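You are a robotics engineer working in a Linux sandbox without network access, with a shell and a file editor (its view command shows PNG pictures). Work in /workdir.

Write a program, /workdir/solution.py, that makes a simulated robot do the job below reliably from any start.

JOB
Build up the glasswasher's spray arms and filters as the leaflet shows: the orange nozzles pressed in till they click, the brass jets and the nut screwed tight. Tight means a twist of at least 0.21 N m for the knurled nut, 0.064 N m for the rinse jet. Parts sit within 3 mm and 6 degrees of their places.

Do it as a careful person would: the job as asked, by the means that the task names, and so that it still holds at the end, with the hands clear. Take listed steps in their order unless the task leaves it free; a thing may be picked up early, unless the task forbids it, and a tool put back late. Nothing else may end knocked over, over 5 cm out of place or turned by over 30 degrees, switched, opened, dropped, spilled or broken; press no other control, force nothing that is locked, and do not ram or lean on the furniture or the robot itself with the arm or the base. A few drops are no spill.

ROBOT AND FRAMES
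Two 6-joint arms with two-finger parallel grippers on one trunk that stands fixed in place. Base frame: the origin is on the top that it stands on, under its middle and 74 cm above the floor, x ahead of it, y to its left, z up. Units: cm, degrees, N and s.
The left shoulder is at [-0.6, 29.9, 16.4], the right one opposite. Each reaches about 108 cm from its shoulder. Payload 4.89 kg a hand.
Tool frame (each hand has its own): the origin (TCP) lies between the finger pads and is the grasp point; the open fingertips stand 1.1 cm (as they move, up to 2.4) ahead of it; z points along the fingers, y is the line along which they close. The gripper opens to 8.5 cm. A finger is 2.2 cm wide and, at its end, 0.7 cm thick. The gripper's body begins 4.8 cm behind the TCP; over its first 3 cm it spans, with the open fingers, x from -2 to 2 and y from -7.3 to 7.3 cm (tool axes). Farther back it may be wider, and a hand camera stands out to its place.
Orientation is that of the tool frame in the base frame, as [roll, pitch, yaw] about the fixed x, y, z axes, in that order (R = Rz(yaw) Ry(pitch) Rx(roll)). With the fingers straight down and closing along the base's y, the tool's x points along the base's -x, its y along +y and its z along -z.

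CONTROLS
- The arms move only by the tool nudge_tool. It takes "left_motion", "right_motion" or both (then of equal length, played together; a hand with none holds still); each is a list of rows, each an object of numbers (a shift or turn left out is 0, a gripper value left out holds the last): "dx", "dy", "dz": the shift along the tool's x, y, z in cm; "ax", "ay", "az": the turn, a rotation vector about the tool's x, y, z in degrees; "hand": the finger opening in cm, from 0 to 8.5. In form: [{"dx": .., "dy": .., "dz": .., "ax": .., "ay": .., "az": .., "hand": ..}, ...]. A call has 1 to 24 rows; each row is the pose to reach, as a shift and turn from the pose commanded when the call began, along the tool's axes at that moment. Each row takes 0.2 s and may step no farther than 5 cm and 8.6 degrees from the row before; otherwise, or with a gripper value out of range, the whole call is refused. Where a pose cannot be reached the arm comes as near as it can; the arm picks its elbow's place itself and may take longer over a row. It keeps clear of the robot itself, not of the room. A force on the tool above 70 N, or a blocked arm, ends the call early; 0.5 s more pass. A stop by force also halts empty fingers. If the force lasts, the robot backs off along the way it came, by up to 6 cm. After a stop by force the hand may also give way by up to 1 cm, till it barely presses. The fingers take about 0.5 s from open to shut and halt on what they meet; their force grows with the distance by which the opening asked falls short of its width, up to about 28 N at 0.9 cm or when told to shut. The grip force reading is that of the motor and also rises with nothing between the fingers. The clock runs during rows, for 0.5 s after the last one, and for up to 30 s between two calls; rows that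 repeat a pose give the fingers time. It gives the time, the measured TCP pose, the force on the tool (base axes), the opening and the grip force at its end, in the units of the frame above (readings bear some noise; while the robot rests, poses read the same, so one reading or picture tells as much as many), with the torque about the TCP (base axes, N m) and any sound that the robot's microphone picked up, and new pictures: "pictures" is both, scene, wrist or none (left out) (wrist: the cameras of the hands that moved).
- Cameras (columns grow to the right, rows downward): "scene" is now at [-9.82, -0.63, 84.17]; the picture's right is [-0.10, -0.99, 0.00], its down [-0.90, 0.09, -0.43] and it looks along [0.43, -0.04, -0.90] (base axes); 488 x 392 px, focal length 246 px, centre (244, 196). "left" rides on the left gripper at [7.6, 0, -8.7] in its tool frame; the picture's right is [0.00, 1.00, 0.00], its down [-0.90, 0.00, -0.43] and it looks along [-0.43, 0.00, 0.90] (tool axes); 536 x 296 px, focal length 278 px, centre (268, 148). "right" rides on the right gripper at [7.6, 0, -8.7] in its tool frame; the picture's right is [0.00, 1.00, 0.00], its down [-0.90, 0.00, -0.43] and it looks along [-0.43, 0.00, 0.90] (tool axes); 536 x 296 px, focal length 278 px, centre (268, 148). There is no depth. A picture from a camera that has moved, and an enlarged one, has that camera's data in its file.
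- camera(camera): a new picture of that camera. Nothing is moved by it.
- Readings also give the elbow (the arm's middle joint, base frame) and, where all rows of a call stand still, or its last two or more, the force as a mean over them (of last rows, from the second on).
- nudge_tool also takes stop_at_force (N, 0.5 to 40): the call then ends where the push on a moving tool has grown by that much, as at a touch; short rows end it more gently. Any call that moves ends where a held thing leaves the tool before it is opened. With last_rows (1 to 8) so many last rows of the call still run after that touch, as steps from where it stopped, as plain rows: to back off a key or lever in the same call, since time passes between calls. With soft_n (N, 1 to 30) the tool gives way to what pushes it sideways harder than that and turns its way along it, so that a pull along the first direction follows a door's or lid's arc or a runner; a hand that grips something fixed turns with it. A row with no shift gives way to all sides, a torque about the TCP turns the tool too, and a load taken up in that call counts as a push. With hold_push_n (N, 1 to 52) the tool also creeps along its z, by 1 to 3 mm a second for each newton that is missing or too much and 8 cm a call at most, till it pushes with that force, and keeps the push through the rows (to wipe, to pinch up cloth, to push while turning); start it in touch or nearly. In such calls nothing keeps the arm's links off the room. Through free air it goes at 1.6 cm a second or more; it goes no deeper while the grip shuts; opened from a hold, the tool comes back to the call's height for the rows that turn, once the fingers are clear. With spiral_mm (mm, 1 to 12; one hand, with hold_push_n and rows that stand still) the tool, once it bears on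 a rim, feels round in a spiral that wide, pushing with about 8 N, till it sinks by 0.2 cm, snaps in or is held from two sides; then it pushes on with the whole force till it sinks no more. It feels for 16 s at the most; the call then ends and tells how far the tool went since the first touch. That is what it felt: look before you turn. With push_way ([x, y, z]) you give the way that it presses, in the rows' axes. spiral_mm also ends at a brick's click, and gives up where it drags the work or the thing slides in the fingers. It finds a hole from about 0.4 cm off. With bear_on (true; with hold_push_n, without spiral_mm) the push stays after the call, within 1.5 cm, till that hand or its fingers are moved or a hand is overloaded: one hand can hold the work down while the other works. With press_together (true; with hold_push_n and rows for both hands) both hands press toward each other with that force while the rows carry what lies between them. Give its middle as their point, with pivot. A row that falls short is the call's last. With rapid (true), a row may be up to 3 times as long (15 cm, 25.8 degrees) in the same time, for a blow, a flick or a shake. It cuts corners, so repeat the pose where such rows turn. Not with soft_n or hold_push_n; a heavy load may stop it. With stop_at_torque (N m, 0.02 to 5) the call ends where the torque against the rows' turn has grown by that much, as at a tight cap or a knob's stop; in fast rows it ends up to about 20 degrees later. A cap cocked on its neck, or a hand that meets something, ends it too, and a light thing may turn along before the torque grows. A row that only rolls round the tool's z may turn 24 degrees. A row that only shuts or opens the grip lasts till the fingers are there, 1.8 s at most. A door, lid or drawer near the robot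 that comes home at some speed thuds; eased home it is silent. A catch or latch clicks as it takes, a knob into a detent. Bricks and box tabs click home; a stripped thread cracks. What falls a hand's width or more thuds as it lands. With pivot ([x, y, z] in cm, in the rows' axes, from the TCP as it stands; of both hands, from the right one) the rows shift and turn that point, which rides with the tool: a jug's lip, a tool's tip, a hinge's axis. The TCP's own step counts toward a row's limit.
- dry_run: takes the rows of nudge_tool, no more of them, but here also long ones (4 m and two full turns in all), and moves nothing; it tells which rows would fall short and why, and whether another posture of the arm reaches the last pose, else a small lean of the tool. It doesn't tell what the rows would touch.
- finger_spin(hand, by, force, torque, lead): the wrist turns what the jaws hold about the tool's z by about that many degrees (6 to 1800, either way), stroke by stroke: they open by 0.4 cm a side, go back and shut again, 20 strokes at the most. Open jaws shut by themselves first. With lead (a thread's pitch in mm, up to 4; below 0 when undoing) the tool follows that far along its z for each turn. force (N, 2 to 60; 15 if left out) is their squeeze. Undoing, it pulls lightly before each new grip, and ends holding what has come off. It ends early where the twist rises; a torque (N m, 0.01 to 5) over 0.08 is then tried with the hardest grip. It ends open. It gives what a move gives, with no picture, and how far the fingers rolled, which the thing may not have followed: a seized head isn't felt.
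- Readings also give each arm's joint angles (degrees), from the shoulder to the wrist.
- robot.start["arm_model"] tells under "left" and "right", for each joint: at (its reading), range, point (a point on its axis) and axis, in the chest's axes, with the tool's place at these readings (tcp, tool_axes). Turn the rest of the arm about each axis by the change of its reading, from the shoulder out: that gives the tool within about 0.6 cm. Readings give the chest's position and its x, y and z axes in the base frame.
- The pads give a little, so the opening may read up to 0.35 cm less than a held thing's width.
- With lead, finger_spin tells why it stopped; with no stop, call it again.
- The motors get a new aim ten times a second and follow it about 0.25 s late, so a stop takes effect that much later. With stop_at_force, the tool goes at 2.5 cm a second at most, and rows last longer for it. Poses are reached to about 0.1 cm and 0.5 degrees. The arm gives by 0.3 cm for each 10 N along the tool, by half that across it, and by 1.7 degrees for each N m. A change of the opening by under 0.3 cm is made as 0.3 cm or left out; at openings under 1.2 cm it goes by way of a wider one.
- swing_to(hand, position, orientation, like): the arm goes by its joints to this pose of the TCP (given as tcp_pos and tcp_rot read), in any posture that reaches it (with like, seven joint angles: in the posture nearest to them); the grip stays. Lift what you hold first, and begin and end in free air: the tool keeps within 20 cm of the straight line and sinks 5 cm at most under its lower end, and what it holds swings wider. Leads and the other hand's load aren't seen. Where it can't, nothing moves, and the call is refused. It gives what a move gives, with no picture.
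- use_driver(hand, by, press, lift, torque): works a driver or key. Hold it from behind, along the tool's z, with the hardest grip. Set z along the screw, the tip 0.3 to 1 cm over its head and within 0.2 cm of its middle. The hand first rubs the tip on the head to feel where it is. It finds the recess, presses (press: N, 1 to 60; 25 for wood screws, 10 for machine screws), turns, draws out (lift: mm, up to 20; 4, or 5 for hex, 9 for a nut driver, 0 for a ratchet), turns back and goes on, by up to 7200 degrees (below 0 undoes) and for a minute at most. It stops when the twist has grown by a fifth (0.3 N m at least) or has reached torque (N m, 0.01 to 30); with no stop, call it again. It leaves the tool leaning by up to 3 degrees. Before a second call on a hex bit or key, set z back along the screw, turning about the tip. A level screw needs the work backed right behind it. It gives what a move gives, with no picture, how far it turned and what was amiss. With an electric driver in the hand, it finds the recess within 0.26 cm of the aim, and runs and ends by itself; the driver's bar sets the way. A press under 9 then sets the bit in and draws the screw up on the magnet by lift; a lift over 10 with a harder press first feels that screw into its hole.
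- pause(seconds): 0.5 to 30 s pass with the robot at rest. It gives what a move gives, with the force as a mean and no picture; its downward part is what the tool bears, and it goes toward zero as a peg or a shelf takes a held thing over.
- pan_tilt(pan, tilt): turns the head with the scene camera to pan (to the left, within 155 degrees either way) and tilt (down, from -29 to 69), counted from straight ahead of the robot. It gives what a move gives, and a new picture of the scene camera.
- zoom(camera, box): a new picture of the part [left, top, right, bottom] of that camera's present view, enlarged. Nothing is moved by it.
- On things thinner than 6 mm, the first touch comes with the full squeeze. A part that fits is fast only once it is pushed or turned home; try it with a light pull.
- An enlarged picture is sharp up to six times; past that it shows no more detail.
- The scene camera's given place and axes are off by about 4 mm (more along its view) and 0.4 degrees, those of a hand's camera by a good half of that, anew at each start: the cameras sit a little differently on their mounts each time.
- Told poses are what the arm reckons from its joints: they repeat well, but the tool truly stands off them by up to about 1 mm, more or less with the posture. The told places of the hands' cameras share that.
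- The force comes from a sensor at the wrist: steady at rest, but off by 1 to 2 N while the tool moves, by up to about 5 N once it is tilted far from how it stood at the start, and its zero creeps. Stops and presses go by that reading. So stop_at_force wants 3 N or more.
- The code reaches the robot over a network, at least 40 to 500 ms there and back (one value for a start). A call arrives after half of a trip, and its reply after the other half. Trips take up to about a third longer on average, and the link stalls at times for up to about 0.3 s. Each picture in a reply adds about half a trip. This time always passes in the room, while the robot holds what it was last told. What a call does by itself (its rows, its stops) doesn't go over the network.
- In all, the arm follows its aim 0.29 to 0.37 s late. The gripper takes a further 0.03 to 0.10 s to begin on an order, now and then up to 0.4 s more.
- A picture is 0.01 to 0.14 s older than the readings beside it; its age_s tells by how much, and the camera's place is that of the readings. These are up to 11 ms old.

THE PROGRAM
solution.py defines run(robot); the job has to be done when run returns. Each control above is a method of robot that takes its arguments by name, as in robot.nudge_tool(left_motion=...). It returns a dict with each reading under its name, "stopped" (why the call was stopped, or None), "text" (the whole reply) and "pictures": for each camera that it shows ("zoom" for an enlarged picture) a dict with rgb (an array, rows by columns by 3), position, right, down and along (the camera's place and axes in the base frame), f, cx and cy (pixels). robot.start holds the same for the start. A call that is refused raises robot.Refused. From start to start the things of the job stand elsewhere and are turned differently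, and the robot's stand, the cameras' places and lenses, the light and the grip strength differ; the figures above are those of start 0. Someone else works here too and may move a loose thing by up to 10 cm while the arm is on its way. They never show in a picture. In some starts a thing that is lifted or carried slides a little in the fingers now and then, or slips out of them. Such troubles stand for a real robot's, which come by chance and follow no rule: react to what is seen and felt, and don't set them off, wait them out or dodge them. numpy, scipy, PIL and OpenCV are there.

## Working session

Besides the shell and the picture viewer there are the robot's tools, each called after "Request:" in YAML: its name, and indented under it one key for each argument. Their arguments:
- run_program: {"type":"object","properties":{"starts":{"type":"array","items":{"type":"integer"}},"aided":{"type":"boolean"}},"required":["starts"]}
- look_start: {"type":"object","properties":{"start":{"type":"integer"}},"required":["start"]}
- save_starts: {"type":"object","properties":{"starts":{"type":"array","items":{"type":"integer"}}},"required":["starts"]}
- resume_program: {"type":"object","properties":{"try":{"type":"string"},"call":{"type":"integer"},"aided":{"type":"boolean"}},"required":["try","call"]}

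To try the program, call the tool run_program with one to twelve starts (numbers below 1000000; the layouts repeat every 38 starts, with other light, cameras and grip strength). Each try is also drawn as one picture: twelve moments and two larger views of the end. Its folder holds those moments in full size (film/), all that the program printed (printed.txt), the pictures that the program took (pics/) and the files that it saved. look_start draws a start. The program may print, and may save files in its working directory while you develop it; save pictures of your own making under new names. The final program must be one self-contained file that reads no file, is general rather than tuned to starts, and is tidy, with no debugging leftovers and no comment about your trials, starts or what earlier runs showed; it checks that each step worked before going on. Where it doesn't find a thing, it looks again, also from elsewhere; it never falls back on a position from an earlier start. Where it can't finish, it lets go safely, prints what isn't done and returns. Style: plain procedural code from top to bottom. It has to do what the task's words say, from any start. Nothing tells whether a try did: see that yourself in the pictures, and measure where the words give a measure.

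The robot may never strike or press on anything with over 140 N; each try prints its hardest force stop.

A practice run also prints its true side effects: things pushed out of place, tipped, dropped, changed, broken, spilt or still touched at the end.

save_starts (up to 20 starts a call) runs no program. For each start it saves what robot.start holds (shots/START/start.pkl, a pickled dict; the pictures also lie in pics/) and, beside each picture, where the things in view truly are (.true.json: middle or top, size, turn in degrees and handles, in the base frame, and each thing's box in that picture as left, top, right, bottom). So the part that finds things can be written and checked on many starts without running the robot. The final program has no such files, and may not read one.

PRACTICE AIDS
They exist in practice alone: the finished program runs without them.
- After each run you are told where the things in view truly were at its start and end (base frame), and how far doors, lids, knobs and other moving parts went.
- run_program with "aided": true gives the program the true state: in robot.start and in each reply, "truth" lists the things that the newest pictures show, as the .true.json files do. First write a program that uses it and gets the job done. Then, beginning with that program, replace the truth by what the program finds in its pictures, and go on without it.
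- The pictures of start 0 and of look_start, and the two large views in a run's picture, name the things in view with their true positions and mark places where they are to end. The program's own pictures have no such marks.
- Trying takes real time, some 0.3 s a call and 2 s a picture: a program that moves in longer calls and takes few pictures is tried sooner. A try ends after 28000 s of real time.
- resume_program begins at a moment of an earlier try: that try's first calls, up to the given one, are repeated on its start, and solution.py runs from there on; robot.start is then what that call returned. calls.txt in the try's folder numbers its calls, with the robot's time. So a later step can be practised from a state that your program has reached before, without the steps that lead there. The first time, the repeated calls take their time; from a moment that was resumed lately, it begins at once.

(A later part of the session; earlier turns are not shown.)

Request:
run_program:
  starts: [46,47,48,50,51,53]
  aided: true

```text
start 46: the program ran to its end; ended at 5201 s after 2270 calls; force stops 0; side effects: none; picture: runs/040_start46/film.png
truly, at the start (base frame, cm): sump plate middle [33.3, 1.0, 8.9], turned -90.0 degrees; filter cup middle [49.2, -30.3, 1.9], turned 58.0 degrees; overflow pipe middle [37.4, -16.5, 5.7], turned -62.0 degrees; bearing ring middle [32.3, -18.5, 1.7], turned -90.0 degrees; wash arm middle [26.4, 21.1, 2.4], turned 1.0 degrees; spacer sleeve middle [33.1, -40.4, 1.1], turned -147.0 degrees; rinse arm middle [26.8, 31.3, 2.2], turned -169.0 degrees; thrust washer middle [41.7, -31.8, 1.7], turned -179.0 degrees; wash nozzle middle [14.6, -3.9, 0.8], turned 12.0 degrees; wash nozzle middle [10.6, 0.3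, 0.8], turned -58.0 degrees; wash nozzle middle [10.7, -7.9, 0.8], turned 128.0 degrees; spray arm leaflet middle [56.2, 1.2, 13.3], turned -91.0 degrees; blue parts board middle [30.5, 1.0, 1.4], turned -90.0 degrees
truly, at the end (base frame, cm): sump plate middle [33.3, 1.0, 8.9], turned -90.0 degrees; filter cup middle [28.1, 10.6, 4.9], turned 118.0 degrees; fine sieve middle [28.2, 10.6, 5.5], turned 54.0 degrees; overflow pipe middle [26.7, -10.5, 7.5], turned -77.0 degrees; bearing ring middle [33.3, 1.0, 7.1], turned -59.0 degrees; wash arm middle [33.3, 1.0, 8.8], turned -90.0 degrees; spacer sleeve middle [33.1, -40.4, 1.1], turned -147.0 degrees; rinse arm middle [26.8, 31.3, 2.2], turned -169.0 degrees; thrust washer middle [41.7, -31.8, 1.7], turned -179.0 degrees; knurled nut middle [25.7, -33.5, 2.2], turned -91.0 degrees; wash nozzle middle [33.3, 5.5, 9.5], turned 67.0 degrees; wash nozzle middle [32.2, 12.8, 10.4], turned 50.0 degrees; wash nozzle middle [33.3, -6.6, 9.5], turned 15.0 degrees; wash nozzle middle [33.3, 8.6, 9.5], turned -121.0 degrees; wash nozzle middle [33.3, -3.5, 9.5], turned -101.0 degrees; rinse jet middle [15.2, -30.6, 0.9], turned 90.0 degrees
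truly, parts that move: pizza box right front ear turns from 90 (shut) to 0 (open) degrees: -0 at the start, -0 to -0 on the way, -0 at the end; pizza box inner wall turns from 90 (shut) to 0 (open) degrees: 0 at the start, 0 to 0 on the way, 0 at the end; pizza box left front ear turns from 90 (shut) to 0 (open) degrees: -0 at the start, -0 to -0 on the way, -0 at the end; pizza box left side turns from 90 (shut) to 0 (open) degrees: 0 at the start, 0 to 0 on the way, 0 at the end

start 47: the program ran to its end; ended at 2600 s after 1113 calls; force stops 0; side effects: none; picture: runs/040_start47/film.png
truly, at the start (base frame, cm): sump plate middle [33.3, 1.0, 8.9], turned -90.0 degrees; filter cup middle [41.8, -37.4, 1.9], turned 172.0 degrees; fine sieve middle [39.5, -22.5, 3.3], turned -90.0 degrees; overflow pipe middle [42.9, -17.8, 5.7], turned -88.0 degrees; bearing ring middle [24.9, -44.5, 0.5], turned -154.0 degrees; wash arm middle [27.1, 22.7, 2.4], turned 179.0 degrees; spacer sleeve middle [32.7, -40.4, 1.1], turned 66.0 degrees; rinse arm middle [30.6, 34.9, 2.2], turned -179.0 degrees; thrust washer middle [39.6, -28.4, 1.7], turned 49.0 degrees; knurled nut middle [21.6, -25.4, 2.2], turned -5.0 degrees; spray arm leaflet middle [56.4, 1.0, 13.3], turned -90.0 degrees; blue parts board middle [30.5, 1.0, 1.4], turned -90.0 degrees
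truly, at the end (base frame, cm): sump plate middle [33.3, 1.0, 8.9], turned -90.0 degrees; filter cup middle [28.2, 10.5, 4.9], turned -113.0 degrees; fine sieve middle [28.1, 10.5, 5.5], turned -45.0 degrees; overflow pipe middle [26.8, -10.5, 7.5], turned -74.0 degrees; bearing ring middle [33.3, 1.0, 7.1], turned -79.0 degrees; wash arm middle [33.3, 1.0, 8.8], turned 90.0 degrees; spacer sleeve middle [32.7, -40.4, 1.1], turned 66.0 degrees; rinse arm middle [30.6, 34.9, 2.2], turned -179.0 degrees; thrust washer middle [39.6, -28.4, 1.7], turned 49.0 degrees; knurled nut middle [21.5, -25.6, 2.2], turned -6.0 degrees; wash nozzle middle [33.3, -3.5, 9.5], turned -1.0 degrees; wash nozzle middle [45.5, -14.9, 1.1], turned -166.0 degrees; wash nozzle middle [33.4, 8.6, 9.5], turned 7.0 degrees; wash nozzle middle [33.3, -9.7, 9.5], turned -4.0 degrees; wash nozzle middle [33.4, 5.5, 9.5], turned -31.0 degrees; wash nozzle middle [33.3, -6.5, 9.5], turned -38.0 degrees

start 48: the program ran to its end; ended at 1060 s after 422 calls; force stops 0; side effects: none; picture: runs/040_start48/film.png
truly, at the start (base frame, cm): sump plate middle [33.3, 1.0, 8.9], turned -90.0 degrees; filter cup middle [33.4, -18.3, 3.1], turned -33.0 degrees; overflow pipe middle [43.4, -16.8, 5.7], turned 179.0 degrees; bearing ring middle [42.5, -44.4, 0.5], turned -151.0 degrees; wash arm middle [30.5, 21.5, 2.4], turned 0.0 degrees; spacer sleeve middle [35.5, -26.7, 2.3], turned 86.0 degrees; rinse arm middle [30.5, 29.0, 2.2], turned 0.0 degrees; thrust washer middle [56.9, -25.4, 0.5], turned -27.0 degrees; knurled nut middle [11.7, -20.7, 1.0], turned 35.0 degrees; spray arm leaflet middle [56.4, 1.0, 13.3], turned -88.0 degrees; blue parts board middle [30.5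, 1.0, 1.4], turned -90.0 degrees
truly, at the end (base frame, cm): sump plate middle [33.3, 1.0, 8.9], turned -90.0 degrees; filter cup middle [28.2, 10.5, 4.9], turned -3.0 degrees; fine sieve middle [36.3, -18.0, 2.5], turned 90.0 degrees; overflow pipe middle [26.7, -10.5, 7.5], turned 156.0 degrees; bearing ring middle [42.5, -44.4, 0.5], turned -151.0 degrees; wash arm middle [30.5, 21.5, 2.4], turned 0.0 degrees; spacer sleeve middle [36.2, -27.9, 2.3], turned 84.0 degrees; rinse arm middle [30.5, 29.0, 2.2], turned 0.0 degrees; thrust washer middle [56.9, -25.4, 0.5], turned -27.0 degrees; knurled nut middle [11.7, -20.7, 1.0], turned 35.0 degrees; wash nozzle middle [14.7, -5.8, 0.8], turned 109.0 degrees; wash nozzle middle [19.5, 0.9, 2.0], turned -60.0 degrees; wash nozzle middle [23.4, -27.9, 2.0], turned -69.0 degrees; wash nozzle middle [12.9, 0.1, 0.8], turned 66.0 degrees; wash nozzle middle [13.5, 3.3, 0.8], turned -47.0 degrees; wash nozzle middle [11.9, -11.6, 0.8], turned -3.0 degrees

start 50: the program ran to its end; ended at 3491 s after 1434 calls; force stops 0; side effects: wa jet on the floor; picture: runs/040_start50/film.png
truly, at the start (base frame, cm): sump plate middle [33.3, 1.0, 8.9], turned -90.0 degrees; filter cup middle [30.4, -38.8, 1.9], turned -80.0 degrees; fine sieve middle [31.5, -26.5, 3.3], turned 41.0 degrees; overflow pipe middle [40.2, -19.3, 5.7], turned -176.0 degrees; bearing ring middle [50.3, -37.8, 0.5], turned -110.0 degrees; wash arm middle [30.5, 21.5, 2.4], turned 0.0 degrees; rinse arm middle [35.5, 32.0, 2.2], turned -23.0 degrees; thrust washer middle [50.0, -29.8, 0.5], turned -51.0 degrees; knurled nut middle [16.8, -24.0, 2.2], turned 173.0 degrees; spray arm leaflet middle [56.0, -0.8, 13.3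], turned -90.0 degrees; blue parts board middle [30.5, 1.0, 1.4], turned -90.0 degrees
truly, at the end (base frame, cm): sump plate middle [33.2, 1.1, 8.9], turned -90.0 degrees; filter cup middle [28.1, 10.6, 4.9], turned -50.0 degrees; fine sieve middle [28.1, 10.5, 5.5], turned 70.0 degrees; overflow pipe middle [26.6, -10.4, 7.5], turned -161.0 degrees; bearing ring middle [33.3, 1.0, 7.1], turned -95.0 degrees; wash arm middle [33.2, 1.0, 8.8], turned -90.0 degrees; spacer sleeve middle [33.2, 1.1, 11.1], turned 153.0 degrees; rinse arm middle [33.3, 1.1, 13.2], turned -2.0 degrees; thrust washer middle [33.2, 1.0, 14.6], turned 80.0 degrees; knurled nut middle [33.2, 1.1, 16.1], turned 80.0 degrees; wash nozzle middle [33.3, 11.7, 9.5], turned 140.0 degrees; wash nozzle middle [33.2, -3.5, 9.5], turned 41.0 degrees; wash nozzle middle [33.2, 5.5, 9.5], turned 109.0 degrees; wash nozzle middle [33.2, -6.5, 9.5], turned 53.0 degrees; wash nozzle middle [33.3, 8.7, 9.5], turned 122.0 degrees; wash nozzle middle [33.1, -9.6, 9.5], turned -160.0 degrees

start 51: the program ran to its end; ended at 5207 s after 1794 calls; force stops 0; side effects: none; picture: runs/040_start51/film.png
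truly, at the start (base frame, cm): sump plate middle [33.3, 1.0, 8.9], turned -90.0 degrees; filter cup middle [35.7, -22.6, 3.1], turned 81.0 degrees; fine sieve middle [26.7, -39.6, 2.1], turned 92.0 degrees; overflow pipe middle [39.5, -16.8, 5.7], turned -90.0 degrees; bearing ring middle [44.9, -24.0, 1.5], turned -98.0 degrees; wash arm middle [30.5, 21.5, 2.4], turned 0.0 degrees; spacer sleeve middle [39.8, -36.4, 1.7], turned 5.0 degrees; rinse arm middle [26.7, 32.9, 2.2], turned 1.0 degrees; thrust washer middle [52.5, -32.0, 0.5], turned 33.0 degrees; knurled nut middle [14.2, -11.0, 1.0], turned 141.0 degrees; wash nozzle middle [17.2, 2.1, 2.0], turned 87.0 degrees; wash nozzle middle [17.2, -5.6, 2.0], turned 89.0 degrees; wash nozzle middle [12.7, -19.8, 0.8], turned 36.0 degrees; rinse jet middle [17.9, -21.9, 2.2], turned -46.0 degrees; spray arm leaflet middle [56.2, 6.9, 13.3], turned -89.0 degrees; blue parts board middle [30.5, 1.0, 1.4], turned -90.0 degrees
truly, at the end (base frame, cm): sump plate middle [33.3, 1.0, 8.9], turned -90.0 degrees; filter cup middle [28.1, 10.5, 4.9], turned 111.0 degrees; fine sieve middle [28.1, 10.5, 5.5], turned 105.0 degrees; overflow pipe middle [26.7, -10.5, 7.5], turned -75.0 degrees; bearing ring middle [33.3, 1.0, 7.1], turned 13.0 degrees; wash arm middle [33.3, 1.0, 8.8], turned -88.0 degrees; spacer sleeve middle [33.3, 1.0, 11.1], turned 14.0 degrees; rinse arm middle [34.0, 21.4, 4.6], turned -72.0 degrees; thrust washer middle [52.5, -32.0, 0.5], turned 33.0 degrees; knurled nut middle [14.2, -11.0, 1.0], turned 141.0 degrees; wash nozzle middle [33.0, 11.7, 9.5], turned -126.0 degrees; wash nozzle middle [33.4, -3.5, 9.5], turned 35.0 degrees; wash nozzle middle [33.1, 8.6, 9.5], turned -67.0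 degrees; wash nozzle middle [33.2, 5.5, 9.5], turned -176.0 degrees; wash nozzle middle [33.6, -9.7, 9.5], turned -64.0 degrees; wash nozzle middle [33.5, -6.6, 9.5], turned 57.0 degrees
truly, parts that move: pizza box inner wall turns from 90 (shut) to 0 (open) degrees: 0 at the start, 0 to 0 on the way, 0 at the end; pizza box left front ear turns from 90 (shut) to 0 (open) degrees: -0 at the start, -0 to -0 on the way, -0 at the end; pizza box left side turns from 90 (shut) to 0 (open) degrees: 0 at the start, 0 to 0 on the way, 0 at the end

start 53: the program ran to its end; ended at 3252 s after 1344 calls; force stops 0; side effects: none; picture: runs/040_start53/film.png
truly, at the start (base frame, cm): sump plate middle [33.3, 1.0, 8.9], turned -90.0 degrees; filter cup middle [39.0, -25.1, 3.1], turned 98.0 degrees; fine sieve middle [28.8, -38.5, 2.1], turned -12.0 degrees; overflow pipe middle [39.5, -16.8, 5.7], turned -90.0 degrees; bearing ring middle [32.3, -18.5, 1.7], turned -90.0 degrees; wash arm middle [30.5, 21.5, 2.4], turned 0.0 degrees; spacer sleeve middle [46.7, -25.5, 1.1], turned -39.0 degrees; rinse arm middle [31.7, 30.5, 2.2], turned 21.0 degrees; knurled nut middle [22.1, -25.2, 2.2], turned -164.0 degrees; spray arm leaflet middle [56.4, 1.0, 13.3], turned -90.0 degrees; blue parts board middle [30.5, 1.0, 1.4], turned -90.0 degrees
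truly, at the end (base frame, cm): sump plate middle [33.3, 1.0, 8.9], turned -90.0 degrees; filter cup middle [28.1, 10.5, 4.9], turned 111.0 degrees; fine sieve middle [28.1, 10.5, 5.5], turned 3.0 degrees; overflow pipe middle [26.7, -10.6, 7.5], turned -76.0 degrees; bearing ring middle [33.3, 1.0, 7.1], turned -73.0 degrees; wash arm middle [33.3, 1.0, 8.8], turned -89.0 degrees; spacer sleeve middle [46.7, -25.5, 1.1], turned -39.0 degrees; rinse arm middle [31.7, 30.5, 2.2], turned 21.0 degrees; thrust washer middle [21.8, -35.7, 1.2], turned 146.0 degrees; knurled nut middle [22.1, -25.2, 2.2], turned -164.0 degrees; wash nozzle middle [33.5, -6.6, 9.5], turned -167.0 degrees; wash nozzle middle [33.1, 8.6, 9.5], turned -86.0 degrees; wash nozzle middle [33.4, -3.5, 9.5], turned 89.0 degrees; wash nozzle middle [33.6, -9.6, 9.5], turned 6.0 degrees; wash nozzle middle [33.2, 5.5, 9.5], turned 137.0 degrees; wash nozzle middle [35.8, 4.7, 5.4], turned -3.0 degrees
```

```bash
cd /workdir; for r in runs/040*; do echo $r; grep -E "DROP|SETBACK|END|hunch" $r/log.txt | grep -v "slipped from" | cut -c1-110 | sed 's/wash nozzle/noz/g; s/rinse jet/jet/g' | tr '\n' ';' | cut -c1-1800; echo; done
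```

```text
runs/040_start46
[722] DROP noz 2 [29.1, 3.8, 22.4] 308;[1110] DROP noz 4 [32.2, 12.6, 12.3] 490;[1148] SETBACK noz 4 the noz is not where it was;[1412] DROP noz 5 [32.2, -11.7, 14.1] 645;[1423] hunch;[1888] SETBACK noz 5 no free way for the right arm;[1895] hunch;[2335] SETBACK noz 5 no free way for the right arm;[2342] hunch;[2813] SETBACK noz 5 no free way for the right arm;[2820] hunch;[3275] SETBACK noz 5 no free way for the right arm;[3282] hunch;[3733] SETBACK noz 5 no free way for the right arm;[3741] hunch;[4213] SETBACK noz 5 no free way for the right arm;[4222] hunch;[4694] SETBACK noz 5 no free way for the right arm;[4701] hunch;[5144] SETBACK noz 5 no free way for the right arm;[5152] hunch;[5201] END ['noz 5', 'noz 6', 'spacer sleeve', 'rinse arm', 'thrust washer', 'knurled nut', 'r;

runs/040_start47
[474] DROP noz 1 [22.6, -24.1, 22.9] 214;[809] DROP noz 2 [35.8, -2.6, 19.0] 355;[1158] DROP noz 3 [32.0, 10.7, 21.8] 501;[1554] SETBACK noz 5 the noz is not where it was;[1565] hunch;[1591] hunch;[1608] hunch;[1749] DROP noz 5 [32.4, -0.2, 21.2] 749;[1958] hunch;[1978] hunch;[2102] DROP noz 6 [35.6, -3.7, 18.8] 897;[2144] SETBACK noz 6 there is no room to grip the noz;[2187] SETBACK noz 6 there is no room to grip the noz;[2231] SETBACK noz 6 there is no room to grip the noz;[2272] SETBACK noz 6 there is no room to grip the noz;[2317] SETBACK noz 6 there is no room to grip the noz;[2360] SETBACK noz 6 there is no room to grip the noz;[2404] SETBACK noz 6 there is no room to grip the noz;[2447] SETBACK noz 6 there is no room to grip the noz;[2489] SETBACK noz 6 there is no room to grip the noz;[2536] SETBACK noz 6 there is no room to grip the noz;[2584] SETBACK noz 6 there is no room to grip the noz;[2600] END ['noz 6', 'spacer sleeve', 'rinse arm',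 'thrust washer', 'knurled nut', 'jet 1', 'rin;

runs/040_start48
[151] DROP overflow pipe [28.1, -12.9, 7.0] 62;[265] DROP fine sieve [33.8, -22.9, 21.6] 115;[395] SETBACK fine sieve the fingers missed the fine sieve;[461] SETBACK fine sieve the fingers missed the fine sieve;[534] SETBACK fine sieve the fingers missed the fine sieve;[596] SETBACK fine sieve the fingers missed the fine sieve;[675] SETBACK fine sieve the fingers missed the fine sieve;[743] SETBACK fine sieve the fingers missed the fine sieve;[808] SETBACK fine sieve the fingers missed the fine sieve;[869] SETBACK fine sieve the fingers missed the fine sieve;[929] SETBACK fine sieve the fingers missed the fine sieve;[987] SETBACK fine sieve the fingers missed the fine sieve;[1053] SETBACK fine sieve the fingers missed the fine sieve;[1060] END ['fine sieve', 'bearing ring', 'wash arm', 'noz 1', 'noz 2', 'noz 3', 'wash;

runs/040_start50
[247] SETBACK fine sieve the fine sieve has moved;[364] SETBACK bearing ring the bearing ring is not where it was;[823] DROP noz 2 [30.3, 13.7, 12.3] 336;[1066] DROP noz 3 [34.8, -0.2, 21.1] 440;[1368] DROP noz 4 [33.8, 11.4, 12.5] 564;[1635] DROP noz 5 [35.1, -12.5, 11.4] 682;[1874] DROP noz 6 [32.9, 16.1, 11.4] 783;[2141] DROP thrust washer [37.3, -1.0, 17.9] 904;[2305] DROP knurled nut [32.2, -5.7, 17.2] 980;[2335] SETBACK knurled nut the knurled nut is not where it was;[2739] DROP jet 1 [23.7, -8.5, 15.6] 1106;[2928] DROP jet 2 [34.1, -2.4, 18.5] 1172;[2958] SETBACK jet 2 there is no room to grip the jet;[3010] SETBACK jet 2 there is no room to grip the jet;[3065] SETBACK jet 2 there is no room to grip the jet;[3114] SETBACK jet 2 there is no room to grip the jet;[3160] SETBACK jet 2 there is no room to grip the jet;[3209] SETBACK jet 2 there is no room to grip the jet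;[3259] SETBACK jet 2 there is no room to grip the jet;[3307] SETBACK jet 2 there is no room to grip the jet;[3364] SETBACK jet 2 there is no room to grip the jet;[3422] SETBACK jet 2 there is no room to grip the jet;[3476] SETBACK jet 2 there is no room to grip the jet;[3491] END ['jet 2', 'jet 3', 'jet 4'] {'fine sieve': 1, 'bearing ring': 1, 'noz 2':;

runs/040_start51
[344] SETBACK bearing ring the bearing ring is not where it was;[440] DROP bearing ring [43.8, -14.6, 10.1] 174;[529] SETBACK bearing ring the bearing ring has slid too far in the fingers;[926] DROP noz 1 [33.9, -2.4, 14.1] 353;[1066] SETBACK noz 1 the noz is not where it was;[1170] SETBACK noz 1 there is no room to grip the noz;[1281] SETBACK noz 1 there is no room to grip the noz;[1689] DROP noz 2 [35.6, 5.5, 24.3] 610;[2089] DROP noz 3 [34.2, -5.5, 18.2] 755;[2626] DROP noz 4 [34.0, 7.6, 12.6] 954;[2866] DROP noz 5 [28.4, -19.8, 9.8] 1049;[3035] SETBACK noz 6 the fingers did not get round the noz;[3218] DROP noz 6 [34.0, 12.8, 16.1] 1190;[3303] SETBACK noz 6 there is no room to grip the noz;[3664] DROP spacer sleeve [42.7, -19.0, 17.9] 1347;[3816] DROP rinse arm [33.1, 21.0, 17.1] 1412;[4525] SETBACK rinse arm no free way for the right arm;[5206] END ['rinse arm', 'thrust washer', 'knurled nut', 'jet 1', 'jet 2', 'jet 3', 'rinse j;

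runs/040_start53
[198] DROP filter cup [38.1, -9.0, 19.7] 86;[619] DROP noz 1 [36.1, 12.3, 21.2] 259;[880] DROP noz 2 [35.8, 5.3, 18.9] 366;[1262] DROP noz 3 [31.9, 11.8, 22.9] 507;[1600] DROP noz 4 [35.1, 4.2, 17.9] 646;[1673] SETBACK noz 4 the fingers did not get round the noz;[1732] SETBACK noz 4 the fingers did not get round the noz;[1813] SETBACK noz 4 the fingers did not get round the noz;[1868] SETBACK noz 4 there is no room to grip the noz;[1978] SETBACK noz 4 the noz is not where it was;[2138] hunch;[2153] hunch;[2170] hunch;[2224] DROP noz 5 [34.0, -10.8, 13.8] 907;[2597] SETBACK noz 5 the noz could not be brought to its place;[2705] hunch;[2761] SETBACK noz 6 there is no room to grip the noz;[2804] SETBACK noz 6 there is no room to grip the noz;[2849] SETBACK noz 6 there is no room to grip the noz;[2894] SETBACK noz 6 there is no room to grip the noz;[2932] SETBACK noz 6 there is no room to grip the noz;[2976] SETBACK noz 6 there is no room to grip the noz;[3021] SETBACK noz 6 there is no room to grip the noz;[3068] SETBACK noz 6 there is no room to grip the noz;[3116] SETBACK noz 6 there is no room to grip the noz;[3154] SETBACK noz 6 there is no room to grip the noz;[3199] SETBACK noz 6 there is no room to grip the noz;[3240] SETBACK noz 6 there is no room to grip the noz;[3252] END ['noz 6', 'spacer sleeve', 'rinse arm', 'thrust washer', 'knurled nut', 'jet 1', 'rin;
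```

```bash
cd /workdir; ls; ls dev; wc -l dev/p*.py; cat dev/final.sh; cat dev/mk.sh; free -m; nproc
```

```text
__pycache__
dev
pics
runs
shots
solution.py
start0
tmp
build.sh
dbg.py
dims.py
final.sh
last.py
lib0.py
meas.py
mk.sh
mkm.sh
mont.py
ortho.py
p1_model.py
p2_motion.py
p3_camera.py
p4_vision.py
p5_find.py
p6_plan.py
p7_job.py
p8_run.py
t1.py
t10.py
t11.py
t2.py
t3.py
t4.py
t5.py
t6.py
t7.py
t8.py
t9.py
vis.py
   350 dev/p1_model.py
   168 dev/p2_motion.py
   110 dev/p3_camera.py
   217 dev/p4_vision.py
   359 dev/p5_find.py
   220 dev/p6_plan.py
   614 dev/p7_job.py
    17 dev/p8_run.py
  2055 total
#!/bin/bash
cd /workdir/dev; cat p1_model.py p2_motion.py p3_camera.py p4_vision.py p5_find.py p6_plan.py p7_job.py p8_run.py | grep -v '#D$' > ../solution.py
cd ..; python3 -m py_compile solution.py; grep -nE "\b(log|rd|keep|keepfit|trace|checkpoint|Counted)\(" solution.py | grep -v np.log; awk 'length>120{print FILENAME": "FNR" long"}' solution.py; wc -l solution.py
#!/bin/bash
# usage: mk.sh runfile [state.pkl]
cd /workdir/dev; cat p1_model.py dbg.py p2_motion.py p3_camera.py p4_vision.py p5_find.py p6_plan.py p7_job.py $1 > ../solution.py
cd ..; if [ -n "$2" ]; then echo "STATE='$(base64 -w0 $2)'" >> solution.py; fi; python3 -m py_compile solution.py
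               total        used        free      shared  buff/cache   available
Mem:            3984         369        3574          13         294        3615
Swap:              0           0           0
2
```

```bash
cd /workdir; cp -r dev tmp/dev_backup5; dev/final.sh; cat dev/p1_model.py
```

```text
solution.py: 1205 long
solution.py: 1285 long
solution.py: 1789 long
2021 solution.py
"""Build up the glasswasher's spray arms and filters as the leaflet shows.

The head camera finds the parts and the hand cameras measure them, both by fitting
edge models. Every move is planned clear of what was found. Units: cm, degrees, N.
Poses are 4 x 4 matrices; a part's z axis points up when it is in its place.
"""
import itertools
import re

import cv2
import numpy as np
from scipy import ndimage
from scipy.optimize import linear_sum_assignment
from scipy.spatial import KDTree
from scipy.spatial.transform import Rotation

RANDOM = np.random.default_rng(0)
READ = {}      # the latest readings
HEARD = []     # the snaps and clicks so far
AIM = {}       # hand -> the pose last commanded
AIM_WEIGHT = dict(left=1, right=1)  # on how many readings that pose rests
ASKED = {}     # hand -> the opening last commanded
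LENS = {}      # camera -> correction of its told pose
FIRST = {}     # hand -> its camera's first picture
SURVEYS = []   # the first and the latest picture of the table from the head
WORLD = {}     # name -> {"kind", "pose"} of all that has been found
HELD = {}      # hand -> (name, pose in the tool's frame)
SEATED = {}    # name -> pose, relative to its place, of a part that has been put there
DONE = set()   # the names of the parts that are home and fast
TRIES = {}     # name -> setbacks so far
REFUTED = []   # (kind, point) where a close look did not find that kind
BUMPED = []    # the tool's poses that the fingers could not get to


# ---------------------------------------------------------------- poses

def shift(x=0.0, y=0.0, z=0.0):
    pose = np.eye(4)
    pose[:3, 3] = x, y, z
    return pose


def turn(axis, degrees):
    i, j = {"x": (1, 2), "y": (2, 0), "z": (0, 1)}[axis]
    c, s = np.cos(np.radians(degrees)), np.sin(np.radians(degrees))
    pose = np.eye(4)
    pose[i, i], pose[i, j], pose[j, i], pose[j, j] = c, -s, s, c
    return pose


def from_twist(twist):
    """The pose of a shift and a rotation vector."""
    pose = shift(*twist[:3])
    pose[:3, :3] = Rotation.from_rotvec(twist[3:], degrees=True).as_matrix()
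    return pose


def to_twist(pose):
    return np.r_[pose[:3, 3], Rotation.from_matrix(pose[:3, :3]).as_rotvec(degrees=True)]


def inverse(pose):
    result = np.eye(4)
    result[:3, :3] = pose[:3, :3].T
    result[:3, 3] = -pose[:3, 3] @ pose[:3, :3]
    return result


def carry(pose, points):
    return np.asarray(points, float) @ pose[:3, :3].T + pose[:3, 3]


def length(vectors):
    return np.linalg.norm(vectors, axis=-1)


def angle(a, b):
    return np.degrees(np.arccos(np.clip(a @ b / length(a) / length(b), -1, 1)))


def heading(vector):
    return np.degrees(np.arctan2(vector[1], vector[0]))


def downward(yaw=0.0, tilt=0.0):
    """Fingers down; a tilt above zero leans the gripper's body toward its camera's side."""
    return turn("z", yaw) @ turn("y", 180 - tilt)


# ---------------------------------------------------------------- shapes

def box(low, high, pose=np.eye(4)):
    """A solid is (pose, half sizes, ring radius); a box has a ring radius below zero."""
    low, high = np.array(low, float), np.array(high, float)
    return pose @ shift(*(low + high) / 2), (high - low) / 2, -1.0


def tube(outer, inner, low, high, x=0.0, y=0.0, pose=np.eye(4)):
    inner = inner or -outer
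    half = np.array([(outer - inner) / 2, 1e3, (high - low) / 2])
    return pose @ shift(x, y, (low + high) / 2), half, (outer + inner) / 2


def placed(solids, pose):
    return [(pose @ own, half, ring) for own, half, ring in solids]


def packed(solids):
    poses, halves, rings = (np.array(column) for column in zip(*solids))
    return np.linalg.inv(poses)[:, :3].astype("f4"), halves.astype("f4"), rings.astype("f4")


def distances(points, pack):
    """Signed distance from each point to the nearest solid."""
    inverses, halves, rings = pack
    local = inverses[:, :, :3] @ points.T.astype("f4") + inverses[:, :, 3:]
    round_ = rings >= 0
    local[round_, 0] = np.hypot(local[round_, 0], local[round_, 1]) - rings[round_, None]
    over = np.abs(local) - halves[:, :, None]
    return (np.sqrt((np.maximum(over, 0) ** 2).sum(1)) + np.minimum(over.max(1), 0)).min(0)


def sweep(profile, x=0.0, y=0.0, core=(0.0, 0.0), pose=np.eye(4)):
    """A profile of (radius, height), led round a point or round a rectangle of half sizes core.

    It runs upward on outer walls; its two ends only give the slopes of the outermost faces.
    """
    return np.array(profile, float), np.array(core, float), pose @ shift(x, y)


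def hole_profile(radius, top):
    return [(radius + 1, top), (radius, top), (radius, top - 1)]


def round_shape(profile, tubes):
    """A turned part, from its visible profile and its tubes (outer, inner, low, high)."""
    tubes = np.array(tubes, float)
    return dict(sweeps=[sweep(profile)], solids=[tube(*one) for one in tubes], tubes=tubes,
                radius=tubes[:, 0].max(), low=tubes[:, 2].min(), high=tubes[:, 3].max())


def ring_shape(outer, inner, height, c=0.05, d=0.1):
    loop = [(inner + d, 0), (outer - c, 0), (outer, c), (outer, height - c), (outer - c, height),
            (inner + d, height), (inner, height - d), (inner, d)]
    return round_shape(loop + loop[:2], [(outer, inner, 0, height)])


def plug_shape(head, c, peg, depth, d, dot):
    profile = [(0, -depth), (peg - d, -depth), (peg, d - depth), (peg, 0), (head, 0), (head, 1.4 - c),
               (head - c, 1.4), (0, 1.4)]
    shape = round_shape(profile, [(head, 0, 0, 1.4), (peg, 0, -depth, 0)])
    shape["sweeps"].append(sweep([(0.5, 1.4), (dot, 1.4), (0, 1.4)]))
    return shape


def arm_shape(half_width, thick, hub, hub_half, corner, holes, bore):
    sweeps = [sweep([(0, 0), (1.0, 0), (1.0, thick), (0, thick)], core=(11.0, half_width - 1.0)),
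              sweep([(corner, thick - 1), (corner, hub), (0, hub)], core=(hub_half - corner, half_width - corner)),
              sweep(hole_profile(0.02, hub), core=(0.78, 0.78))]
    sweeps += [sweep(hole_profile(bore, thick), x) for x in holes]
    solids = [box((-12, -half_width, 0), (12, half_width, thick)),
              box((-hub_half, -half_width, 0), (hub_half, half_width, hub))]
    return dict(sweeps=sweeps, solids=solids, radius=half_width, low=0.0, high=hub, holes=holes, thick=thick)


BOARD_TOP, PLATE_TOP, HUB_TOP, SQUARE_TOP, THREAD_TOP = 1.2, 3.4, 5.4, 13.0, 15.4
CUP_SEAT, PIPE_SEAT = (-5.2, 9.5), (-6.6, -11.5)
SOCKETS = ([(-10.7, 12.0 - 4.8 * i) for i in range(6)]
           + [(x, y) for x in (-10.0, -4.5) for y in (-19.0, -24.5)])
TRAY = box((-15, 38, -3), (14, 70, 3))     # beside the board, with tarts on it
LEAFLET_FACE = shift(-9.65) @ turn("y", 27)

SHAPES = {
    "board": dict(
        sweeps=[sweep([(0, 0.15), (0.1, 0.15), (0.1, BOARD_TOP - 0.2), (0, BOARD_TOP - 0.2)], core=(13.9, 35.9))],
        solids=[box((-14, -36, 0), (14, 36, BOARD_TOP)), tube(0.8, 0, 0, 2.8, 9.0, -17.8)]
        + [tube(0.9, 0, 0, 2.2, x, y) for x, y in SOCKETS]),
    "leaflet": dict(
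        sweeps=[sweep([(0.1, -0.3), (0.1, 0), (0, 0)], -14.85, core=(14.75, 20.9),
                      pose=LEAFLET_FACE @ turn("y", 90) @ turn("x", 180))],
        solids=[box((0, -21, -3), (9, 21, 29.7), LEAFLET_FACE), box((3, -21, -3), (10, 21, 24))]),
    "plate": dict(
        sweeps=[sweep([(1.5, 0), (1.5, PLATE_TOP - 0.05), (0, PLATE_TOP)], core=(7.5, 12.5)),
                sweep(hole_profile(2.49, PLATE_TOP - 0.02), *CUP_SEAT),
                sweep(hole_profile(1.27, PLATE_TOP - 0.02), *PIPE_SEAT),
                sweep([(3, PLATE_TOP), (2.39, PLATE_TOP), (2.39, HUB_TOP - 0.15), (2.24, HUB_TOP), (0, HUB_TOP)]),
                sweep([(1, HUB_TOP), (0.02, HUB_TOP), (0.02, SQUARE_TOP - 0.3), (-0.16, SQUARE_TOP),
                       (-0.5, SQUARE_TOP)], core=(0.76, 0.76)),
                sweep([(0.6, SQUARE_TOP), (0.38, SQUARE_TOP), (0.38, THREAD_TOP - 0.28), (0.27, THREAD_TOP),
                       (0, THREAD_TOP)])],
        solids=[box((-9, -14, 0), (9, 14, PLATE_TOP)), tube(2.4, 0, 0, HUB_TOP),
                box((-0.75, -0.75, 0), (0.75, 0.75, SQUARE_TOP - 0.1)), tube(0.4, 0, 0, THREAD_TOP)]),
    "overflow pipe": ring_shape(1.2, 0.86, 9.0, 0.12, 0.01),
    "filter cup": round_shape([(0, 0), (2.15, 0), (2.4, 0.25), (2.4, 0.7), (2.4, 3.2), (2.4, 3.8), (2.19, 3.8),
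                               (2.035, 3.65), (2.035, 1)], [(2.4, 2.035, 0, 3.8), (2.4, 0, 0, 0.3)]),
    "fine sieve": round_shape([(0, 0), (1.75, 0), (2.0, 0.25), (2.0, 0.6), (0.65, 0.6), (0.65, 4.05), (0.5, 4.2),
                               (0, 4.2)], [(2.0, 0, 0, 0.6), (0.65, 0, 0, 4.2)]),
    "bearing ring": ring_shape(2.1, 1.165, 1.0),
    "wash arm": arm_shape(1.5, 1.6, 2.4, 1.88, 0.6, (-10.7, -7.6, -4.5, 4.5, 7.6, 10.7), 0.5),
    "wash nozzle": plug_shape(0.8, 0.185, 0.5, 0.9, 0.13, 0.27),
    "spacer sleeve": ring_shape(1.645, 1.17, 2.2),
    "rinse arm": arm_shape(1.2, 1.4, 2.0, 1.7, 0.4, (-10.5, -5.8, 5.8, 10.5), 0.39),
    "thrust washer": ring_shape(1.4, 0.44, 1.0),
    "knurled nut": round_shape([(0, 0.63), (1.56, 0.63), (1.56, 1.82), (1.48, 1.9), (0.425, 1.9), (0.425, 1)],
                               [(1.56, 0.425, 0.63, 1.9), (1.1, 0.425, 0, 0.63)]),
    "rinse jet": plug_shape(0.87, 0.12, 0.38, 0.5, 0.1, 0.14),
}


# ---------------------------------------------------------------- the robot's body

SIDE = {"left": -1, "right": 1}
OTHER = {"left": "right", "right": "left"}
JOINT_LOW = np.array([-165, -90, 8, -60, 10, -170])
JOINT_HIGH = np.array([165, 105, 158, 265, 165, 170])
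PARKED = np.array([40.0, -35, 70, 35, 90, 40])
CAMERA = shift(7.6, 0, -8.7) @ turn("y", -25.5) @ turn("z", 90)
TABLE = (-11, 64), (-51, 48)                                  # where parts are looked for
ROOM = [box((-40, -90, -9), (90, 90, 0)),                     # the table
        box((66, -90, 0), (90, 90, 120)),                     # the window
        box((18, -90, 0), (90, -59, 120)),                    # the shelf
        box((40, 48, 0), (90, 90, 30)),                       # the next job's things
        tube(5.5, 0, 0, 10), box((0, -2.7, 7), (7.7, 2.7, 10.5)),           # the head's stand
        tube(3.0, 0, 0, 80, pose=shift(0, 0, 10) @ turn("y", -11))]


def arm_frames(hand, q):
    """Frames at the shoulder, the elbow, the first wrist joint and the tool."""
    side = SIDE[hand]
    shoulder = shift(6, -42 * side, 16.4) @ turn("z", side * q[0]) @ turn("y", q[1])
    elbow = shoulder @ shift(z=42.5) @ turn("y", q[2])
    wrist = elbow @ shift(z=39.2) @ turn("y", -q[3])
    tool = (wrist @ shift(10, 13.4 * side) @ turn("x", side * (90 - q[4])) @ turn("y", 180)
            @ turn("z", side * q[5]) @ shift(z=24.2))
    return shoulder, elbow, wrist, tool


def joints_for(hand, tool):
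    """The joint angles that reach a pose with the elbow up, or None."""
    side = SIDE[hand]
    wrist = carry(tool, (0, 0, -24.2)) - (6, -42 * side, 16.4)
    radius = length(wrist[:2])
    if radius < 16:
        return None
    swing = heading(wrist) - side * np.degrees(np.arcsin(13.4 / radius))
    m = turn("z", -swing) @ tool @ turn("y", 180)
    pitch, roll, spin = np.degrees([np.arctan2(m[0, 2], m[2, 2]), np.arcsin(np.clip(-m[1, 2], -1, 1)),
                                    np.arctan2(m[1, 0], m[1, 1])])
    x, _, z = carry(turn("z", -swing), wrist) - carry(turn("y", pitch), (10, 0, 0))
    bend = (x * x + z * z - 42.5 ** 2 - 39.2 ** 2) / (2 * 42.5 * 39.2)
    if abs(bend) > 1:
        return None
    elbow = np.degrees(np.arccos(bend))
    lift = np.degrees(np.arctan2(x, z) - np.arctan2(39.2 * np.sqrt(1 - bend ** 2), 42.5 + 39.2 * bend))
    q = np.array([side * swing, lift, elbow, lift + elbow - pitch, 90 - side * roll, -side * spin])
    return q if (q > JOINT_LOW).all() and (q < JOINT_HIGH).all() else None


def joints_now(hand):
    return np.delete(READ[hand + "_joint angles"], 2)


def tool_now(hand):
    pose = shift(*READ[hand + "_tcp_pos"])
    pose[:3, :3] = Rotation.from_euler("xyz", READ[hand + "_tcp_rot"], degrees=True).as_matrix()
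    return pose


def fingertip(opening):
    """How far the fingertips stand ahead of the TCP."""
    return np.sqrt(5.75 ** 2 - (opening / 2 - 0.55) ** 2) - 3.3


def finger_solids(opening):
    tip, half = fingertip(opening), opening / 2
    finger = [box((-1.1, half, tip - 0.6), (1.1, half + 0.7, tip)),
              box((-1.3, half, tip - 6), (1.3, half + 1.5, tip - 0.6))]
    return finger + placed(finger, turn("z", 180))


def hand_balls(opening):
    """Balls (x, y, z, radius with a margin) that cover the gripper, in the tool's frame."""
    tip, half = fingertip(opening), opening / 2
    balls = [(x, half + y, tip - z, 0.04) for x in (-1.1, -0.37, 0.37, 1.1)
             for y, z in ((0, 0), (0.7, 0), (0, 0.6), (1.05, 0.58), (1.35, 0.75), (1.35, 1.6), (0, 1.6),
                          (1.35, 2.5), (0, 2.7), (1.4, 3.6))]
    balls += [(0, half + 1.3, tip - 5.1, 2.0), (0, 5.0 + half / 5, -5.6, 2.2), (0, 4.8 + half / 5, -7.8, 2.2),
              (0, (half + 6) / 2, -4.3, 2.0), (0, 1.1, -6.9, 2.2), (0, 2.8, -6.9, 2.2), (0, 1.8, -9.2, 2.7),
              (-4.1, 0.6, -9.8, 2.2), (-4.1, 0.6, -11.4, 2.2)]
    balls += [(x, -y, z, r) for x, y, z, r in balls]
    balls += [(7.9, 0, -10.3, 3.0), (5, 0, -12, 2.0), (0, 0, -12, 4.4), (0, 0, -15, 4.6), (0, 0, -18.5, 5.0),
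              (0, 0, -22, 5.2), (0, 0, -26, 5.4)]
    return np.array(balls)


def forearm_balls(hand, q):
    side = SIDE[hand]
    _, elbow, wrist, _ = arm_frames(hand, q)
    centres = np.r_[carry(elbow, [(0, 0, z) for z in (40, 33, 27, 21, 14, 7, 0)]),
                    carry(wrist, [(0, 6.5 * side, 0), (-2, 13.4 * side, 0), (4, 13.4 * side, 0)])]
    return np.c_[centres, [7.6] + [5.6] * 9]


def upper_arm(hand, q, margin=0.0):
    """The solids of an upper arm, its shoulder and its base, grown by a margin."""
    side, shoulder = SIDE[hand], arm_frames(hand, q)[0]
    return [tube(5.4 + margin, 0, 0, 42.5, 0, 13.8 * side, shoulder),
            tube(6.2 + margin, 0, 0, 21 + margin, pose=shoulder @ turn("x", -90 * side)),
            tube(7.6 + 0.85 * margin, 0, 0, 23 + margin, 6, -42 * side)]


def moved_balls(pose, balls):
    return np.c_[carry(pose, balls[:, :3]), balls[:, 3]]


def least_gap(balls, pack):
    return (distances(balls[:, :3], pack) - balls[:, 3]).min()


def part_balls(kind):
    shape = SHAPES[kind]
    if "holes" in shape:
        return np.array([(x, 0, 1.2, 1.8) for x in np.linspace(-11, 11, 12)])
    return np.array([(outer * np.cos(a), outer * np.sin(a), z, 0.0) for outer, _, low, high in shape["tubes"]
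                     for a in np.arange(12) * np.pi / 6 for z in np.linspace(low, high, int(high - low) // 2 + 2)])


def obstacles(hand, without=(), idle=PARKED, margin=3.0):
    """All that this hand and its arm must keep clear of, with the other arm at the angles idle."""
    solids = list(ROOM)
    skipped = set(without) | {name for name, _ in HELD.values()}
    for name, thing in WORLD.items():
        if name not in skipped:
            solids += placed(SHAPES[thing["kind"]]["solids"], thing["pose"])
    if "board" in WORLD:
        solids += placed([TRAY], WORLD["board"]["pose"])
    _, elbow, _, tool = arm_frames(OTHER[hand], idle)
    solids += upper_arm(OTHER[hand], idle, margin)
    solids += [tube(6, 0, -6, 45, pose=elbow), tube(10, 0, -30, 2, pose=tool)]
    return packed(solids)


def clearance(hand, tool, balls, pack, q=None):
    """The least gap round the gripper's balls and its arm at a pose; below zero where it won't do."""
    q = joints_for(hand, tool) if q is None else q
    if q is None:
        return -99.0
    gripper = moved_balls(tool, balls)
    return min(least_gap(np.r_[gripper, forearm_balls(hand, q)], pack),
               least_gap(gripper, packed(upper_arm(hand, q, 1.4))))
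```

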